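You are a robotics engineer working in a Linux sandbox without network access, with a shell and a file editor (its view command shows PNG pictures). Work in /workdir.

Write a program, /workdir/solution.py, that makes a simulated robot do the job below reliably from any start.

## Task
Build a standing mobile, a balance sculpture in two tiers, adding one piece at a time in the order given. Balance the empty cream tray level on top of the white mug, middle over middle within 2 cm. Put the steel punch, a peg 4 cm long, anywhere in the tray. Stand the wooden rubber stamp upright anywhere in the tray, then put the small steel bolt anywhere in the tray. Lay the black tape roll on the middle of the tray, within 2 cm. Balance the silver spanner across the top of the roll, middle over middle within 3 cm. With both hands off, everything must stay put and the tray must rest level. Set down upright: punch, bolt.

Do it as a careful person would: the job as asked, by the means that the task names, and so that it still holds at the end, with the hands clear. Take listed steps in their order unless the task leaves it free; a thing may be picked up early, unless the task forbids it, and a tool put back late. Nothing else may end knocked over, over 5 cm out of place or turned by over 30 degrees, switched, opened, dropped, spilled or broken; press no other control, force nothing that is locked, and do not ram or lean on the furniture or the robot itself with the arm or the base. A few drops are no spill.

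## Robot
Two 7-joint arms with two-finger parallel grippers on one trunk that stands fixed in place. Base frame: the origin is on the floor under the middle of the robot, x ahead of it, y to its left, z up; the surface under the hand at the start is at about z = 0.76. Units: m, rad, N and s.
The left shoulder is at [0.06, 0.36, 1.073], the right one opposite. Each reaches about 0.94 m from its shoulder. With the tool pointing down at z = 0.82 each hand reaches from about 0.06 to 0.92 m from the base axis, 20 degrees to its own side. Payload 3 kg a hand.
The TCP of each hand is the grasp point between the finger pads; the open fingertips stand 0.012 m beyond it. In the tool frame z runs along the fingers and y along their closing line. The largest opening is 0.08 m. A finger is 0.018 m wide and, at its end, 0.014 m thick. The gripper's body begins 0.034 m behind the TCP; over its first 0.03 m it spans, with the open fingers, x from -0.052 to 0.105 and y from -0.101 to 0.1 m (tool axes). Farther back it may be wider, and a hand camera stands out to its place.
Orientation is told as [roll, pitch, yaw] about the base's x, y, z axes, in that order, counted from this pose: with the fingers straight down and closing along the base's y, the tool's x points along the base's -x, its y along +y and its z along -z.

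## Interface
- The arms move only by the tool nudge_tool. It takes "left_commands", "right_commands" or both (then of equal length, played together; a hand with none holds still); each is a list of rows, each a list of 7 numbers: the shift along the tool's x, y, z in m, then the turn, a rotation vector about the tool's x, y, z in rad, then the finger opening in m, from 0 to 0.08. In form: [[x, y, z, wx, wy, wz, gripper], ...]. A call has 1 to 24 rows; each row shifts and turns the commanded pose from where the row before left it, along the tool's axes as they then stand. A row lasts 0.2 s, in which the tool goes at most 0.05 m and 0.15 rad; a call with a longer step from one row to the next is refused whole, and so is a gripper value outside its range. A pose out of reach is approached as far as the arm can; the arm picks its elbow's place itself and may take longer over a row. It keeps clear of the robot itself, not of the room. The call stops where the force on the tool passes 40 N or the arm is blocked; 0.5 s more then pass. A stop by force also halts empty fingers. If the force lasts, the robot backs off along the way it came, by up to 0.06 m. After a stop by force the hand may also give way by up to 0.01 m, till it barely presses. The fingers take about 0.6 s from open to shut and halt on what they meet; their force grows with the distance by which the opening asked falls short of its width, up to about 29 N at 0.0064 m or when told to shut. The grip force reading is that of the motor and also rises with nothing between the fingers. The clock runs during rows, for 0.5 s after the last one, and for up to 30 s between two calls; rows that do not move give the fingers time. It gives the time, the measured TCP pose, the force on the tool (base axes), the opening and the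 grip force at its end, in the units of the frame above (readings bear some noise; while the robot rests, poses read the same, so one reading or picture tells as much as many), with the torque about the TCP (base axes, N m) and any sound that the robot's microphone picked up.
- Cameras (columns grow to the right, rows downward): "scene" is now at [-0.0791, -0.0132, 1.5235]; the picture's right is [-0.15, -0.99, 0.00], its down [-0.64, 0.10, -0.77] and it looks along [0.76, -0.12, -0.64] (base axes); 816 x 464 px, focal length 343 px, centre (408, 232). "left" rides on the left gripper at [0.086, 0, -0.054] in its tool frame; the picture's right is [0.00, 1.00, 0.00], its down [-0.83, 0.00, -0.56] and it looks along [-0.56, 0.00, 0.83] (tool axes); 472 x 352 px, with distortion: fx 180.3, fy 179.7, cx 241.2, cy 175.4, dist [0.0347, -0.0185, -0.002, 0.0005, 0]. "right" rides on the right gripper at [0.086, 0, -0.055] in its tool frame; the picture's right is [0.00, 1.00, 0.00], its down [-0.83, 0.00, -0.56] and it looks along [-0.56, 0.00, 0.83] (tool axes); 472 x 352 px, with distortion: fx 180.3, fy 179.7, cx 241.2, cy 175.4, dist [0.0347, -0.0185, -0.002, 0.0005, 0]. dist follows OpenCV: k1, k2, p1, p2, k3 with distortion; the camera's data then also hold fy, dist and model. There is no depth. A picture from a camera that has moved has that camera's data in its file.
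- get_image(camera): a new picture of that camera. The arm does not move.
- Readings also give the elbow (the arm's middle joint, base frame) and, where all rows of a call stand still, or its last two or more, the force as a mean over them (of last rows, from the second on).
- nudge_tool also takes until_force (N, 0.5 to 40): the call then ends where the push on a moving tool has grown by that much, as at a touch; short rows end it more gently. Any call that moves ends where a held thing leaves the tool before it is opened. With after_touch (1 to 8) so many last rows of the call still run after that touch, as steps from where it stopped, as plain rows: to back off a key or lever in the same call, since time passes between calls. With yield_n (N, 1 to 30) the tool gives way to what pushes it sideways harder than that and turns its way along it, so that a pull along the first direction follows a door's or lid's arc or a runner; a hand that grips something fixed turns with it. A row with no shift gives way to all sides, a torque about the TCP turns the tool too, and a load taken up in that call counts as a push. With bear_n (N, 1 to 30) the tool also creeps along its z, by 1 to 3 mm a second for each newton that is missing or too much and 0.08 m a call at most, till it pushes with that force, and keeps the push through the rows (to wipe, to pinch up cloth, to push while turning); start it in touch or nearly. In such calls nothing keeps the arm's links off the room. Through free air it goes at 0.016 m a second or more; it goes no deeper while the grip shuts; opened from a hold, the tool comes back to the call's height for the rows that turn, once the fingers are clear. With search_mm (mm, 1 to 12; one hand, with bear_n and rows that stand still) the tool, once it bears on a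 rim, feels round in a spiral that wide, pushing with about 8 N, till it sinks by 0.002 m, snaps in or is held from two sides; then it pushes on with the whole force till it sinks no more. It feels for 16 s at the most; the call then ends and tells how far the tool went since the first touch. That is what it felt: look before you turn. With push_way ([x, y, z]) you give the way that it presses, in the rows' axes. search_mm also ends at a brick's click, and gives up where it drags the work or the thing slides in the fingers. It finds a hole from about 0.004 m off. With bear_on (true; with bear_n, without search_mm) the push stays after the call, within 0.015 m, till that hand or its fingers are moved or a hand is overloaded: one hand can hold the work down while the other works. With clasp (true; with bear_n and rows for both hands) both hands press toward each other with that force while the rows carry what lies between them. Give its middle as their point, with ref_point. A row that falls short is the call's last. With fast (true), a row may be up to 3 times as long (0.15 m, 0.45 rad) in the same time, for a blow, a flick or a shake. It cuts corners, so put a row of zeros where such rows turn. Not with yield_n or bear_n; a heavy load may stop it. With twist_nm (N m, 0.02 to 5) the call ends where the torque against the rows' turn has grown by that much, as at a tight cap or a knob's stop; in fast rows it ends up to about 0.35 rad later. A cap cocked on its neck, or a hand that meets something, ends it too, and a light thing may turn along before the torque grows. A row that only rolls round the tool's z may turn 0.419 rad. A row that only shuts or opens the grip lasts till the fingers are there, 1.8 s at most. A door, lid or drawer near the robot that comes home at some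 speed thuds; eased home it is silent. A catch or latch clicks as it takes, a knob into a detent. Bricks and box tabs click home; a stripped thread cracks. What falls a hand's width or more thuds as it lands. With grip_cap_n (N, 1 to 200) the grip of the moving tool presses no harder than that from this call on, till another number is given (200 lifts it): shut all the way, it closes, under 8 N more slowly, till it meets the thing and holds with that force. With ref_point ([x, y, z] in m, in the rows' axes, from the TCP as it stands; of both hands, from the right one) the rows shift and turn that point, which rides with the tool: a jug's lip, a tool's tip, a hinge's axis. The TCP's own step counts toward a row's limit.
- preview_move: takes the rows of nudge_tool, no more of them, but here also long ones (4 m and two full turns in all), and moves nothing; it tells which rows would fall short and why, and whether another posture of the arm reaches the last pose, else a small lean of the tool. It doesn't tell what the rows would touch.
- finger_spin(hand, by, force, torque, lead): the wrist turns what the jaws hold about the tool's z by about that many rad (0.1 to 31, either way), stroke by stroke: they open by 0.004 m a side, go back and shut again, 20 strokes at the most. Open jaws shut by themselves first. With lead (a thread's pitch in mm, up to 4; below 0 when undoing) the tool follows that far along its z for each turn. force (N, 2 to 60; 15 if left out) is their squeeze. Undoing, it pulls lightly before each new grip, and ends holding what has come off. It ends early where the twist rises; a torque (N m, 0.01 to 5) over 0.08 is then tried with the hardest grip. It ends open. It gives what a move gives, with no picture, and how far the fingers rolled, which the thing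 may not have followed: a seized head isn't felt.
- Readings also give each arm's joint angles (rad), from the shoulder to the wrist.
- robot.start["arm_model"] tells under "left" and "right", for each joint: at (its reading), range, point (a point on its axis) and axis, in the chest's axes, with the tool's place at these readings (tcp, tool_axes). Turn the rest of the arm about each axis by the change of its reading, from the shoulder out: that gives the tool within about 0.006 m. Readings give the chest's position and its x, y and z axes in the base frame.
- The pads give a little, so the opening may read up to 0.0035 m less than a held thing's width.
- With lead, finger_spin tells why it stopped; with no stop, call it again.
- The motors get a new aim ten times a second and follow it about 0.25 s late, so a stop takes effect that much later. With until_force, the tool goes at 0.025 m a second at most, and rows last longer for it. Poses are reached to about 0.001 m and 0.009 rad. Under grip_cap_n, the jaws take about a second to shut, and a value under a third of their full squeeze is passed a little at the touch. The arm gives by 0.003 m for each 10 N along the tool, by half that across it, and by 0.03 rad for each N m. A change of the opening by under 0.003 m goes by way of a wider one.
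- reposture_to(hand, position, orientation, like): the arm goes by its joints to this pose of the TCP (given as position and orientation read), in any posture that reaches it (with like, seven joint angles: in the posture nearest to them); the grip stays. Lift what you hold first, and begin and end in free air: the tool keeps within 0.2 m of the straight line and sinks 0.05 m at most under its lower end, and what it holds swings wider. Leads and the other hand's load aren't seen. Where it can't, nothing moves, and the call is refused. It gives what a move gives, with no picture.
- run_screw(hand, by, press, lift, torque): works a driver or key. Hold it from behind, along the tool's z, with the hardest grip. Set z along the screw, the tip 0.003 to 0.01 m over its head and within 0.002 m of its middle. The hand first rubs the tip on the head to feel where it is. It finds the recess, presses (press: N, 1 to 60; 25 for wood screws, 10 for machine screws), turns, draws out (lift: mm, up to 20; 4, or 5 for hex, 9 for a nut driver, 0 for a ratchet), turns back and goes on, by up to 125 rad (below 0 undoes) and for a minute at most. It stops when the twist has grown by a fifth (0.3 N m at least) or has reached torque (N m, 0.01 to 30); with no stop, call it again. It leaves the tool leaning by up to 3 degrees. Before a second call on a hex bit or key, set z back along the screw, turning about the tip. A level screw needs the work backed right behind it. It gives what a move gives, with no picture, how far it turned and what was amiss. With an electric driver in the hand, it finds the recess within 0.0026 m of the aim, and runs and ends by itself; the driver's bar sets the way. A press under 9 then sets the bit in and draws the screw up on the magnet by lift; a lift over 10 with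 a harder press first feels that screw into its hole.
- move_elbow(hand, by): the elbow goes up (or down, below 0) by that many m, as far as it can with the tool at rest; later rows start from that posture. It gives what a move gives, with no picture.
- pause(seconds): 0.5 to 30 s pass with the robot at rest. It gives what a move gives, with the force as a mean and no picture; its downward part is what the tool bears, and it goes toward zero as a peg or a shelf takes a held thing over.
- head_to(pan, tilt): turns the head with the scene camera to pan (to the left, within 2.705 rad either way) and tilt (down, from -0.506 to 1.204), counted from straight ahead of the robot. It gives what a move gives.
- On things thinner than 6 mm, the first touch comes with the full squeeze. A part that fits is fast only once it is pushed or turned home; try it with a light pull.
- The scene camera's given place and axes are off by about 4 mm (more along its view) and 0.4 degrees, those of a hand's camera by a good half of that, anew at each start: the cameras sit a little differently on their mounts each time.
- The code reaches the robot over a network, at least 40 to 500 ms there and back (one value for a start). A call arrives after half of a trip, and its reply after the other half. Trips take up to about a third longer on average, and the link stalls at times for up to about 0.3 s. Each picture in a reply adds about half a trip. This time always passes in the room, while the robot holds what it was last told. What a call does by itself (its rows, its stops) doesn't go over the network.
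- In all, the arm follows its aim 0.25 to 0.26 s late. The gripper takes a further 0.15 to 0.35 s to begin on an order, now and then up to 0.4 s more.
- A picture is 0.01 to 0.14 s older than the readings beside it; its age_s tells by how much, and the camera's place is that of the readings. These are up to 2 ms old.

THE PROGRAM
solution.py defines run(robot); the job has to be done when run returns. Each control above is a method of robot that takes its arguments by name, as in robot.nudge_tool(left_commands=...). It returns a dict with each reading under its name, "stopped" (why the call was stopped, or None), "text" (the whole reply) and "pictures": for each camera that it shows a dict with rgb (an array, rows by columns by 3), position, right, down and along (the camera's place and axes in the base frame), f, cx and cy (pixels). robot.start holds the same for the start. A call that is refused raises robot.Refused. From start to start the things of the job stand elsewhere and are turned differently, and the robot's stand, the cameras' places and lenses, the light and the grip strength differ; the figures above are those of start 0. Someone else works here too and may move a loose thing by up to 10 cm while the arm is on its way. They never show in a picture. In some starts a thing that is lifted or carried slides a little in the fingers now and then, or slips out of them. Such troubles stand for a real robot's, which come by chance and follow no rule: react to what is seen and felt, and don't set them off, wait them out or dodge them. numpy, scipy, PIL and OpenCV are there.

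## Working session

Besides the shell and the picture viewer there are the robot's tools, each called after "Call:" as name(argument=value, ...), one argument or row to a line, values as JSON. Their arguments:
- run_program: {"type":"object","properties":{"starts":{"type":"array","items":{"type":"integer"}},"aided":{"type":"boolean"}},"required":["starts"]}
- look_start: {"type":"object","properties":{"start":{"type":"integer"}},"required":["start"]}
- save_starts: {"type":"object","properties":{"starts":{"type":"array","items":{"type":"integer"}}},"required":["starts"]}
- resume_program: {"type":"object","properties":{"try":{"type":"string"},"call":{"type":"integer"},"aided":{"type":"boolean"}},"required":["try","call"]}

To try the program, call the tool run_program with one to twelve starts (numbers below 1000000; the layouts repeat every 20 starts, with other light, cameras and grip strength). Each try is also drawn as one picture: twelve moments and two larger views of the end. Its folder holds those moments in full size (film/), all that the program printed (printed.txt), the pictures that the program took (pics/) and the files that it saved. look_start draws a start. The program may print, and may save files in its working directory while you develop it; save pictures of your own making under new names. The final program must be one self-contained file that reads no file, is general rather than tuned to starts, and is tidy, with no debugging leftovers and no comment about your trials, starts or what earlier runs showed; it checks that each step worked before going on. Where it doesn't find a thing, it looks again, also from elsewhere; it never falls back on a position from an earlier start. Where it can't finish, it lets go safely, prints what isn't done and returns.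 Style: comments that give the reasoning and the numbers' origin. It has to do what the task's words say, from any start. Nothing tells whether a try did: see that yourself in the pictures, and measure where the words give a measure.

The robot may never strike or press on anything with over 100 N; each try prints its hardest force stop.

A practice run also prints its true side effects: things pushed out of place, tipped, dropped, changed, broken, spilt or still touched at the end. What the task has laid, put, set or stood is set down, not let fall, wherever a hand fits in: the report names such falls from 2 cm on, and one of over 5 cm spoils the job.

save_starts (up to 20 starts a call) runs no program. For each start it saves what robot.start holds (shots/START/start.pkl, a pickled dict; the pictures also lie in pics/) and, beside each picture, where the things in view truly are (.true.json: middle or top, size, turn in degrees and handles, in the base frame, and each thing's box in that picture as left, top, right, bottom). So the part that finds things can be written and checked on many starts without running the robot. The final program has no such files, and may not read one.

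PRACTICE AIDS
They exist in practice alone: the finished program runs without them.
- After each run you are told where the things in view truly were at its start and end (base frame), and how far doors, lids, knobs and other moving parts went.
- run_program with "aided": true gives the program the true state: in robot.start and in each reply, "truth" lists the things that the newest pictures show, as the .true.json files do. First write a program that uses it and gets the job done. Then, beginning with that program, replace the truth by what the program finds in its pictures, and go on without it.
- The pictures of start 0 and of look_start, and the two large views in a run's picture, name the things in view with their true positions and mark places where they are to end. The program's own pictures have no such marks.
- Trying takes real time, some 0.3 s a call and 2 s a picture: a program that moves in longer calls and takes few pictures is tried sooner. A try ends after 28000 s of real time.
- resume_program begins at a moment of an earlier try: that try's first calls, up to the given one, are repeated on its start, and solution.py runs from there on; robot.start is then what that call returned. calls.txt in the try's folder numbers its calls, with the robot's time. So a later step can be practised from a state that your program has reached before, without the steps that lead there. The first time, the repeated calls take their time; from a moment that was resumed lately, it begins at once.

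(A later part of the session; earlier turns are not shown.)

Call:
run_program(
  starts=[140,141,142,143,144,145,146,147,148,149,150,151],
)

```text
start 140: the program ran to its end; ended at 567 s after 281 calls; force stops 0; side effects: none; picture: runs/027_start140/film.png
truly, at the start (base frame, m): sample tray middle [0.605, -0.278, 0.772], turned 90.0 degrees; mug middle [0.655, 0.006, 0.807], turned 63.0 degrees; spare punch middle [0.61, 0.329, 0.78], turned 40.0 degrees; sample tray top [0.605, -0.278, 0.764], turned 90.0 degrees; rubber stamp middle [0.635, 0.277, 0.795], turned 139.0 degrees; cover bolt middle [0.553, -0.096, 0.773], turned 37.0 degrees; duct tape middle [0.833, 0.154, 0.784], turned -178.0 degrees; spanner middle [0.503, 0.381, 0.764], turned 90.0 degrees
truly, at the end (base frame, m): sample tray middle [0.649, -0.01, 0.867], turned 60.0 degrees; spare punch middle [0.578, 0.03, 0.879], turned -65.0 degrees; rubber stamp middle [0.719, -0.053, 0.894], turned -121.0 degrees; cover bolt middle [0.569, -0.03, 0.872], turned 22.0 degrees; duct tape middle [0.647, -0.011, 0.883], turned 105.0 degrees; spanner middle [0.647, -0.009, 0.909], turned 61.0 degrees
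LEFT [] cpu 100 troubles 0

start 141: the program ran to its end; ended at 622 s after 250 calls; force stops 0; side effects: none; picture: runs/027_start141/film.png
truly, at the start (base frame, m): sample tray middle [0.573, -0.336, 0.772], turned 90.0 degrees; mug middle [0.644, -0.097, 0.807], turned 68.0 degrees; spare punch middle [0.63, 0.27, 0.78], turned 92.0 degrees; sample tray top [0.573, -0.336, 0.764], turned 90.0 degrees; rubber stamp middle [0.58, 0.318, 0.795], turned 179.0 degrees; cover bolt middle [0.714, 0.076, 0.773], turned 6.0 degrees; duct tape middle [0.787, 0.186, 0.784], turned -173.0 degrees; spanner middle [0.66, 0.458, 0.764], turned 90.0 degrees; mouse shell middle [0.89, -0.361, 0.774], turned -17.0 degrees
truly, at the end (base frame, m): sample tray middle [0.632, -0.112, 0.867], turned -106.0 degrees; mug middle [0.644, -0.097, 0.807], turned 68.0 degrees; spare punch middle [0.554, -0.091, 0.879], turned 91.0 degrees; rubber stamp middle [0.711, -0.134, 0.894], turned 75.0 degrees; cover bolt middle [0.591, -0.042, 0.872], turned -85.0 degrees; duct tape middle [0.634, -0.113, 0.883], turned -114.0 degrees; spanner middle [0.632, -0.111, 0.909], turned 75.0 degrees
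LEFT [] cpu 100 troubles 0

start 142: the program ran to its end; ended at 500 s after 229 calls; force stops 0; side effects: none; picture: runs/027_start142/film.png
truly, at the start (base frame, m): sample tray middle [0.537, -0.407, 0.772], turned 90.0 degrees; mug middle [0.603, -0.02, 0.807], turned -69.0 degrees; spare punch middle [0.556, 0.187, 0.78], turned 13.0 degrees; sample tray top [0.537, -0.407, 0.764], turned 90.0 degrees; rubber stamp middle [0.548, 0.322, 0.795], turned 174.0 degrees; cover bolt middle [0.515, -0.143, 0.773], turned -22.0 degrees; duct tape middle [0.833, 0.205, 0.784], turned 90.0 degrees; spanner middle [0.591, 0.441, 0.764], turned 90.0 degrees; mouse shell middle [0.84, -0.361, 0.774], turned -17.0 degrees; button insert middle [0.946, -0.303, 0.798], turned 172.0 degrees; button insert middle [0.956, -0.254, 0.78], turned 133.0 degrees; button insert middle [0.948, -0.288, 0.773], turned -106.0 degrees; button insert middle [0.958, -0.324, 0.787], turned -24.0 degrees; button insert middle [0.951, -0.226, 0.768], turned -2.0 degrees; button insert middle [0.959, -0.258, 0.775], turned 56.0 degrees; button insert middle [0.962, -0.222, 0.771], turned -179.0 degrees
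truly, at the end (base frame, m): sample tray middle [0.598, -0.004, 0.867], turned -105.0 degrees; spare punch middle [0.521, 0.016, 0.879], turned 87.0 degrees; rubber stamp middle [0.676, -0.026, 0.894], turned -106.0 degrees; cover bolt middle [0.556, 0.063, 0.872], turned -37.0 degrees; duct tape middle [0.599, -0.006, 0.883], turned 150.0 degrees; spanner middle [0.599, -0.004, 0.909], turned 76.0 degrees; sponge middle [0.58, -0.9, 0.776]; degreaser spray trigger middle [0.586, -1.06, 0.94], turned to -0.0 degrees (shut 0.0, open 20.0)
truly, parts that move: tally counter key slides from 0 (shut) to 7 (open) mm: -0 at the start, -0 to -0 on the way, -0 at the end; degreaser spray trigger turns from 0 (shut) to 20 (open) degrees: -0 at the start, -0 to -0 on the way, -0 at the end
LEFT [] cpu 82 troubles 0

start 143: the program ran to its end; ended at 573 s after 235 calls; force stops 0; side effects: none; picture: runs/027_start143/film.png
truly, at the start (base frame, m): sample tray middle [0.536, -0.456, 0.772], turned 90.0 degrees; mug middle [0.478, -0.153, 0.807], turned -130.0 degrees; spare punch middle [0.467, 0.028, 0.78], turned 96.0 degrees; sample tray top [0.536, -0.456, 0.764], turned 90.0 degrees; rubber stamp middle [0.621, 0.119, 0.795], turned 159.0 degrees; cover bolt middle [0.451, 0.181, 0.773], turned 160.0 degrees; duct tape middle [0.76, 0.094, 0.784], turned 0.0 degrees; spanner middle [0.531, 0.158, 0.764], turned 90.0 degrees; mouse shell middle [0.79, -0.361, 0.774], turned -17.0 degrees; button insert middle [0.896, -0.303, 0.798], turned 172.0 degrees; button insert middle [0.899, -0.309, 0.792], turned 161.0 degrees; counting dish middle [0.78, -0.56, 0.781], turned 90.0 degrees; button insert middle [0.908, -0.324, 0.787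], turned -24.0 degrees; button insert middle [0.898, -0.288, 0.773], turned -106.0 degrees; button insert middle [0.9, -0.326, 0.769], turned 54.0 degrees; button insert middle [0.906, -0.254, 0.78], turned 133.0 degrees
truly, at the end (base frame, m): sample tray middle [0.493, -0.142, 0.867], turned 60.0 degrees; spare punch middle [0.423, -0.102, 0.879], turned 110.0 degrees; sample tray top [0.493, -0.142, 0.859], turned 60.0 degrees; rubber stamp middle [0.562, -0.183, 0.894], turned -120.0 degrees; cover bolt middle [0.468, -0.065, 0.872], turned 161.0 degrees; duct tape middle [0.492, -0.143, 0.883], turned -31.0 degrees; spanner middle [0.49, -0.142, 0.909], turned 60.0 degrees; sponge middle [0.53, -0.9, 0.776]; degreaser spray trigger middle [0.536, -1.06, 0.94], turned to -0.0 degrees (shut 0.0, open 20.0); degreaser spray middle [0.53, -1.03, 0.872], turned 100.0 degrees
truly, parts that move: tally counter zeroing knob turns from 0 (shut) to 36000 (open) degrees: 0 at the start, 0 to 0 on the way, 0 at the end; tally counter key slides from 0 (shut) to 7 (open) mm: -0 at the start, -0 to -0 on the way, -0 at the end; degreaser spray trigger turns from 0 (shut) to 20 (open) degrees: -0 at the start, -0 to -0 on the way, -0 at the end
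LEFT [] cpu 88 troubles 1

start 144: the program ran to its end; ended at 708 s after 289 calls; force stops 0; side effects: none; picture: runs/027_start144/film.png
truly, at the start (base frame, m): sample tray middle [0.51, -0.358, 0.772], turned 90.0 degrees; mug middle [0.487, 0.121, 0.807], turned -171.0 degrees; spare punch middle [0.408, 0.255, 0.78], turned 2.0 degrees; sample tray top [0.51, -0.358, 0.764], turned 90.0 degrees; rubber stamp middle [0.411, 0.345, 0.795], turned -30.0 degrees; cover bolt middle [0.422, 0.027, 0.773], turned -166.0 degrees; duct tape middle [0.741, 0.137, 0.784], turned 96.0 degrees; spanner middle [0.595, 0.488, 0.764], turned 90.0 degrees; mouse shell middle [0.79, -0.311, 0.774], turned -17.0 degrees; mouse shell middle [0.859, 0.408, 0.782], turned 62.0 degrees
truly, at the end (base frame, m): sample tray middle [0.486, 0.103, 0.867], turned 45.0 degrees; spare punch middle [0.43, 0.161, 0.879], turned 62.0 degrees; rubber stamp middle [0.546, 0.044, 0.894], turned 44.0 degrees; cover bolt middle [0.485, 0.186, 0.872], turned 163.0 degrees; duct tape middle [0.487, 0.103, 0.883], turned 166.0 degrees; spanner middle [0.488, 0.105, 0.909], turned 45.0 degrees; degreaser spray trigger middle [0.535, -1.01, 0.94], turned to -0.0 degrees (shut 0.0, open 20.0); sponge middle [0.53, -0.85, 0.776]; degreaser spray middle [0.53, -0.98, 0.872], turned 100.0 degrees
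truly, parts that move: tally counter key slides from 0 (shut) to 7 (open) mm: -0 at the start, -0 to -0 on the way, -0 at the end; tally counter zeroing knob turns from 0 (shut) to 36000 (open) degrees: 0 at the start, 0 to 0 on the way, 0 at the end; degreaser spray trigger turns from 0 (shut) to 20 (open) degrees: -0 at the start, -0 to -0 on the way, -0 at the end
LEFT [] cpu 114 troubles 2

start 145: the program ran to its end; ended at 377 s after 164 calls; force stops 0; side effects: none; picture: runs/027_start145/film.png
truly, at the start (base frame, m): sample tray middle [0.601, -0.386, 0.772], turned 90.0 degrees; mug middle [0.597, 0.027, 0.807], turned 35.0 degrees; spare punch middle [0.462, 0.237, 0.78], turned -173.0 degrees; sample tray top [0.601, -0.386, 0.764], turned 90.0 degrees; rubber stamp middle [0.595, 0.257, 0.795], turned 165.0 degrees; cover bolt middle [0.482, 0.288, 0.773], turned -93.0 degrees; duct tape middle [0.713, 0.167, 0.784], turned -1.0 degrees; spanner middle [0.547, 0.382, 0.764], turned 90.0 degrees; mouse shell middle [0.84, -0.361, 0.774], turned -17.0 degrees; mouse shell middle [0.909, 0.358, 0.782], turned 62.0 degrees
truly, at the end (base frame, m): sample tray middle [0.58, 0.016, 0.867], turned 75.0 degrees; spare punch middle [0.657, -0.004, 0.879], turned -114.0 degrees; rubber stamp middle [0.498, 0.038, 0.894], turned -105.0 degrees; cover bolt middle [0.624, -0.052, 0.872], turned -94.0 degrees; duct tape middle [0.58, 0.017, 0.883], turned -17.0 degrees; spanner middle [0.582, 0.02, 0.909], turned 75.0 degrees; sponge middle [0.58, -0.9, 0.776]; degreaser spray trigger middle [0.586, -1.06, 0.94], turned to -0.0 degrees (shut 0.0, open 20.0)
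truly, parts that move: tally counter key slides from 0 (shut) to 7 (open) mm: -0 at the start, -0 to -0 on the way, -0 at the end; degreaser spray trigger turns from 0 (shut) to 20 (open) degrees: -0 at the start, -0 to -0 on the way, -0 at the end
LEFT [] cpu 79 troubles 0

start 146: the program ran to its end; ended at 532 s after 230 calls; force stops 0; side effects: none; picture: runs/027_start146/film.png
truly, at the start (base frame, m): sample tray middle [0.644, -0.313, 0.772], turned 90.0 degrees; mug middle [0.564, -0.078, 0.807], turned -155.0 degrees; spare punch middle [0.46, 0.247, 0.78], turned 27.0 degrees; sample tray top [0.644, -0.313, 0.764], turned 90.0 degrees; rubber stamp middle [0.519, 0.065, 0.795], turned 82.0 degrees; cover bolt middle [0.457, -0.048, 0.773], turned -59.0 degrees; duct tape middle [0.725, 0.171, 0.784], turned 93.0 degrees; spanner middle [0.56, 0.352, 0.764], turned 90.0 degrees; mouse shell middle [0.84, -0.311, 0.774], turned -17.0 degrees; mouse shell middle [0.909, 0.408, 0.782], turned 62.0 degrees; button insert middle [0.946, -0.253, 0.798], turned 172.0 degrees; button insert middle [0.948, -0.26, 0.792], turned 161.0 degrees; button insert middle [0.948, -0.238, 0.773], turned -106.0 degrees; button insert middle [0.958, -0.274, 0.787], turned -24.0 degrees; button insert middle [0.955, -0.205, 0.78], turned 133.0 degrees; button insert middle [0.95, -0.276, 0.769], turned 54.0 degrees
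truly, at the end (base frame, m): sample tray middle [0.582, -0.071, 0.867], turned 75.0 degrees; mug middle [0.564, -0.078, 0.807], turned -155.0 degrees; spare punch middle [0.658, -0.092, 0.879], turned 27.0 degrees; rubber stamp middle [0.502, -0.049, 0.894], turned 74.0 degrees; cover bolt middle [0.653, -0.032, 0.872], turned -28.0 degrees; duct tape middle [0.582, -0.07, 0.883], turned 90.0 degrees; spanner middle [0.583, -0.069, 0.909], turned 76.0 degrees; degreaser spray trigger middle [0.585, -1.01, 0.94], turned to -0.0 degrees (shut 0.0, open 20.0); sponge middle [0.58, -0.85, 0.776]; degreaser spray middle [0.58, -0.98, 0.872], turned 100.0 degrees
truly, parts that move: degreaser spray trigger turns from 0 (shut) to 20 (open) degrees: -0 at the start, -0 to -0 on the way, -0 at the end
LEFT [] cpu 92 troubles 0

start 147: the program ran to its end; ended at 648 s after 259 calls; force stops 0; side effects: none; picture: runs/027_start147/film.png
truly, at the start (base frame, m): sample tray middle [0.529, -0.411, 0.772], turned 90.0 degrees; mug middle [0.66, -0.178, 0.807], turned 121.0 degrees; spare punch middle [0.607, 0.171, 0.78], turned 98.0 degrees; sample tray top [0.529, -0.411, 0.764], turned 90.0 degrees; rubber stamp middle [0.672, 0.256, 0.795], turned -38.0 degrees; cover bolt middle [0.576, -0.023, 0.773], turned 147.0 degrees; duct tape middle [0.887, 0.23, 0.786], turned 89.0 degrees; spanner middle [0.511, 0.421, 0.764], turned 90.0 degrees; mouse shell middle [0.84, -0.311, 0.774], turned -17.0 degrees; mouse shell middle [0.909, 0.408, 0.782], turned 62.0 degrees
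truly, at the end (base frame, m): sample tray middle [0.67, -0.195, 0.867], turned -90.0 degrees; mug middle [0.66, -0.178, 0.807], turned 121.0 degrees; spare punch middle [0.589, -0.196, 0.879], turned 68.0 degrees; rubber stamp middle [0.751, -0.193, 0.894], turned -89.0 degrees; duct tape middle [0.671, -0.193, 0.883], turned 105.0 degrees; spanner middle [0.672, -0.194, 0.909], turned 91.0 degrees; degreaser spray trigger middle [0.586, -1.01, 0.94], turned to -0.0 degrees (shut 0.0, open 20.0); sponge middle [0.58, -0.85, 0.776]; degreaser spray middle [0.58, -0.98, 0.872], turned 100.0 degrees
truly, parts that move: degreaser spray trigger turns from 0 (shut) to 20 (open) degrees: -0 at the start, -0 to -0 on the way, -0 at the end
LEFT [] cpu 93 troubles 0

start 148: the program ran to its end; ended at 609 s after 269 calls; force stops 0; side effects: none; picture: runs/027_start148/film.png
truly, at the start (base frame, m): sample tray middle [0.592, -0.466, 0.772], turned 90.0 degrees; mug middle [0.656, -0.307, 0.807], turned -9.0 degrees; spare punch middle [0.585, 0.134, 0.78], turned -86.0 degrees; sample tray top [0.592, -0.466, 0.764], turned 90.0 degrees; rubber stamp middle [0.586, 0.04, 0.795], turned -116.0 degrees; cover bolt middle [0.546, -0.036, 0.773], turned 40.0 degrees; duct tape middle [0.78, 0.089, 0.784], turned -179.0 degrees; spanner middle [0.622, 0.441, 0.764], turned 90.0 degrees; mouse shell middle [0.84, -0.411, 0.774], turned -17.0 degrees; mouse shell middle [0.909, 0.308, 0.782], turned 62.0 degrees
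truly, at the end (base frame, m): sample tray middle [0.64, -0.306, 0.867], turned 91.0 degrees; mug middle [0.656, -0.307, 0.807], turned -9.0 degrees; spare punch middle [0.559, -0.307, 0.879], turned 139.0 degrees; rubber stamp middle [0.72, -0.306, 0.894], turned -90.0 degrees; cover bolt middle [0.581, -0.252, 0.872], turned 40.0 degrees; duct tape middle [0.644, -0.307, 0.883], turned -153.0 degrees; spanner middle [0.642, -0.307, 0.909], turned 91.0 degrees
truly, parts that move: tally counter zeroing knob turns from 0 (shut) to 36000 (open) degrees: 0 at the start, 0 to 0 on the way, 0 at the end
LEFT [] cpu 90 troubles 1

start 149: the program ran to its end; ended at 488 s after 233 calls; force stops 1, the hardest at 40 N; side effects: none; picture: runs/027_start149/film.png
truly, at the start (base frame, m): sample tray middle [0.586, -0.465, 0.772], turned 90.0 degrees; mug middle [0.534, -0.045, 0.807], turned 152.0 degrees; spare punch middle [0.66, 0.141, 0.78], turned -104.0 degrees; sample tray top [0.586, -0.465, 0.764], turned 90.0 degrees; rubber stamp middle [0.558, 0.169, 0.795], turned 78.0 degrees; cover bolt middle [0.592, 0.083, 0.773], turned 152.0 degrees; duct tape middle [0.859, 0.14, 0.784], turned -95.0 degrees; spanner middle [0.479, 0.314, 0.764], turned 90.0 degrees; mouse shell middle [0.909, 0.358, 0.782], turned 62.0 degrees
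truly, at the end (base frame, m): sample tray middle [0.55, -0.053, 0.867], turned 60.0 degrees; spare punch middle [0.619, -0.092, 0.879], turned -164.0 degrees; sample tray top [0.55, -0.053, 0.859], turned 60.0 degrees; rubber stamp middle [0.477, -0.011, 0.894], turned 58.0 degrees; cover bolt middle [0.574, -0.131, 0.872], turned -133.0 degrees; duct tape middle [0.55, -0.054, 0.883], turned 133.0 degrees; spanner middle [0.551, -0.054, 0.909], turned -119.0 degrees; sponge middle [0.58, -0.9, 0.776]; degreaser spray trigger middle [0.585, -1.06, 0.94], turned to -0.0 degrees (shut 0.0, open 20.0)
truly, parts that move: degreaser spray trigger turns from 0 (shut) to 20 (open) degrees: -0 at the start, -0 to -0 on the way, -0 at the end; tally counter zeroing knob turns from 0 (shut) to 36000 (open) degrees: 0 at the start, 0 to 0 on the way, 0 at the end; tally counter key slides from 0 (shut) to 7 (open) mm: -0 at the start, -0 to -0 on the way, -0 at the end
LEFT [] cpu 94 troubles 1

start 150: the program ran to its end; ended at 608 s after 271 calls; force stops 0; side effects: none; picture: runs/027_start150/film.png
truly, at the start (base frame, m): sample tray middle [0.626, -0.38, 0.772], turned 90.0 degrees; mug middle [0.706, -0.161, 0.807], turned -83.0 degrees; spare punch middle [0.606, -0.098, 0.78], turned 136.0 degrees; sample tray top [0.626, -0.38, 0.764], turned 90.0 degrees; rubber stamp middle [0.673, 0.2, 0.795], turned 16.0 degrees; cover bolt middle [0.513, 0.089, 0.773], turned 52.0 degrees; duct tape middle [0.808, 0.093, 0.784], turned -93.0 degrees; spanner middle [0.703, 0.063, 0.764], turned 90.0 degrees
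truly, at the end (base frame, m): sample tray middle [0.704, -0.145, 0.867], turned 44.0 degrees; mug middle [0.706, -0.161, 0.807], turned -83.0 degrees; rubber stamp middle [0.645, -0.086, 0.894], turned 46.0 degrees; duct tape middle [0.705, -0.146, 0.883], turned 89.0 degrees; spanner middle [0.704, -0.146, 0.909], turned 46.0 degrees
LEFT [] cpu 127 troubles 1

start 151: the program ran to its end; ended at 560 s after 229 calls; force stops 0; side effects: none; picture: runs/027_start151/film.png
truly, at the start (base frame, m): sample tray middle [0.559, -0.3, 0.772], turned 90.0 degrees; mug middle [0.576, -0.11, 0.807], turned 77.0 degrees; spare punch middle [0.52, 0.372, 0.78], turned 20.0 degrees; sample tray top [0.559, -0.3, 0.764], turned 90.0 degrees; rubber stamp middle [0.465, 0.336, 0.795], turned -6.0 degrees; cover bolt middle [0.447, 0.073, 0.773], turned -69.0 degrees; duct tape middle [0.795, -0.012, 0.784], turned -4.0 degrees; spanner middle [0.665, 0.165, 0.764], turned 90.0 degrees
truly, at the end (base frame, m): sample tray middle [0.572, -0.126, 0.867], turned -135.0 degrees; spare punch middle [0.515, -0.068, 0.879], turned -24.0 degrees; rubber stamp middle [0.628, -0.184, 0.894], turned -134.0 degrees; cover bolt middle [0.491, -0.124, 0.872], turned 6.0 degrees; duct tape middle [0.573, -0.126, 0.883], turned -80.0 degrees; spanner middle [0.572, -0.124, 0.909], turned 45.0 degrees; sponge middle [0.58, -0.9, 0.776]; degreaser spray trigger middle [0.585, -1.06, 0.94], turned to -0.0 degrees (shut 0.0, open 20.0)
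truly, parts that move: tally counter key slides from 0 (shut) to 7 (open) mm: -0 at the start, -0 to -0 on the way, -0 at the end; tally counter zeroing knob turns from 0 (shut) to 36000 (open) degrees: 0 at the start, 0 to 0 on the way, 0 at the end; degreaser spray trigger turns from 0 (shut) to 20 (open) degrees: -0 at the start, -0 to -0 on the way, -0 at the end
LEFT [] cpu 94 troubles 1
```

```bash
cd /workdir; ls; cat dev/lg.sh; grep -c . /tmp/s_drop.txt; grep FAIL /tmp/s_drop.txt | head -20; tail -5 /tmp/s_drop.txt
```

```text
__pycache__
build.sh
dev
pics
runs
shots
solution.py
src
start0
view
#!/bin/bash
# lg.sh RUN...: the short log
for r in "$@"; do echo "== $r"; grep -v "^\[[0-9]\{1,2\}\] find .* tt 0$" /workdir/runs/$r/log.txt | grep -v "let go\|^   \[[0-9]*\] \['stopped in row [0-9]* ([a-z]* hand): the held" | sed -e 's/  */ /g; s/\[ /[/g; s/ \]/]/g; s/ pitch -\?0.00//g; s/score //; s/ true tilt/ tt/; s/Looking again: /! /; s/-0\. /0 /g; s/\. / /g; s/\.\]/]/' | cut -c1-${W:-150}; done
55
ok drop 250 moves 11 7s DROPPED stamp [0.632 0.17  0.79 ] tilt 108 from 0.031 gap 0.082
ok drop 251 moves 9 5s DROPPED tray [ 0.649 -0.331  0.76 ] tilt 0 from 0.131 gap 0.067
ok drop 252 moves 10 9s DROPPED spanner [0.66  0.147 0.775] tilt 90 from 0.093 gap 0.114
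ok drop 253 moves 8 6s DROPPED bolt [0.651 0.192 0.767] tilt 96 from 0.062 gap 0.113
ok drop 254 moves 9 9s DROPPED punch [ 0.459 -0.01   0.799] tilt 180 from 0.028 gap 0.067
```

```bash
cd /workdir/dev; W=220 ./lg.sh 027_start149 | head -150
```

```text
== 027_start149
[15] find tray pics 9-9 
[17] find mug pics 10-10 
[20] find roll pics 11-11 
[22] find stamp pics 12-12 
[24] find spanner pics 13-13 
[26] find punch pics 14-14 
[28] find bolt pics 15-15 
[28] take bolt left 0.022 pick [0.592 0.083 0.781] yaw -105 pitch 0.25 -> [0.66 0.29 0.781] yaw -30 pitch 0.25
[50] set_down bolt pics 21-21 
[52] take tray right 0.033 pick [0.586 -0.558 0.779] yaw 0 -> [0.503 -0.134 0.874] yaw -30
[80] set_down tray pics 29-29 
[80] take punch left 0.022 pick [0.66 0.141 0.788] yaw 30 -> [0.619 -0.092 0.887] yaw -30
[106] set_down punch pics 36-36 
[106] take stamp left 0.031 pick [0.558 0.169 0.815] yaw -84 -> [0.478 -0.012 0.914] yaw -105
[129] set_down stamp pics 43-43 
[129] take bolt left 0.023 pick [0.659 0.29 0.781] yaw -120 -> [0.574 -0.131 0.88] yaw -120
[155] set_down bolt pics 50-50 
[155] take roll left 0.026 pick [0.813 0.153 0.794] yaw 75 -> [0.591 -0.029 0.893] yaw -60
[182] set_down roll pics 56-56 
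[182] take spanner left 0.015 pick [0.48 0.314 0.773] yaw -91 -> [0.55 -0.054 0.917] yaw -120
 [196] ['stopped in row 1 (left hand): the force on the tool passed its limit a']
! the fingers didn't close on the spanner as they should.
 [197] pic 59 hand at [0.479 0.313 0.777]
[200] find spanner pics 60-60 
[200] take spanner left 0.014 pick [0.479 0.314 0.773] yaw 90 -> [0.55 -0.054 0.917] yaw -120
[225] set_down spanner pics 67-67 
[229] find bolt pics 68-69 
LEFT [] cpu 94
```

```bash
cd /workdir; ls runs/027_start149 runs/027_start149/pics | head -120; sed -n 185,205p runs/027_start149/calls.txt | cut -c1-400; grep -n "196\]" runs/027_start149/log.txt | cut -c1-600
```

```text
runs/027_start149:
calls.txt
film
film.png
log.pkl
log.txt
pics
printed.txt
solution.py

runs/027_start149/pics:
000_left.json
000_left.png
000_right.json
000_right.png
000_scene.json
000_scene.png
001_scene.json
001_scene.png
005_scene.json
005_scene.png
008_left.json
008_left.png
010_left.json
010_left.png
014_right.json
014_right.png
017_right.json
017_right.png
020_right.json
020_right.png
023_right.json
023_right.png
028_left.json
028_left.png
031_left.json
031_left.png
034_left.json
034_left.png
037_left.json
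037_left.png
040_left.json
040_left.png
043_left.json
043_left.png
046_left.json
046_left.png
050_left.json
050_left.png
053_left.json
053_left.png
056_left.json
056_left.png
066_left.json
066_left.png
069_scene.json
069_scene.png
071_right.json
071_right.png
077_right.json
077_right.png
081_right.json
081_right.png
085_right.json
085_right.png
088_right.json
088_right.png
092_left.json
092_left.png
102_right.json
102_right.png
106_left.json
106_left.png
110_left.json
110_left.png
113_left.json
113_left.png
117_left.json
117_left.png
120_left.json
120_left.png
122_left.json
122_left.png
131_left.json
131_left.png
133_left.json
133_left.png
138_left.json
138_left.png
140_left.json
140_left.png
143_left.json
143_left.png
147_left.json
147_left.png
149_left.json
149_left.png
157_left.json
157_left.png
159_left.json
159_left.png
163_left.json
163_left.png
168_left.json
168_left.png
171_left.json
171_left.png
173_left.json
173_left.png
175_left.json
175_left.png
185_left.json
185_left.png
189_left.json
189_left.png
194_left.json
194_left.png
199_left.json
199_left.png
202_left.json
185 396.1 s nudge_tool
186 397.7 s nudge_tool
187 399.1 s nudge_tool
188 400.6 s nudge_tool
189 400.7 s get_image
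190 402.7 s nudge_tool
191 404.1 s nudge_tool
192 405.6 s nudge_tool
193 407.1 s nudge_tool
194 410.1 s nudge_tool
195 410.2 s get_image
196 411.6 s nudge_tool
197 413.1 s nudge_tool
198 416.5 s nudge_tool
199 418.7 s nudge_tool
200 418.9 s get_image
201 424.6 s nudge_tool
202 428.0 s nudge_tool
203 428.2 s get_image
204 430.4 s nudge_tool
205 431.9 s nudge_tool
27:   [196] ['stopped in row 1 (left hand): the force on the tool passed its limit a']
```

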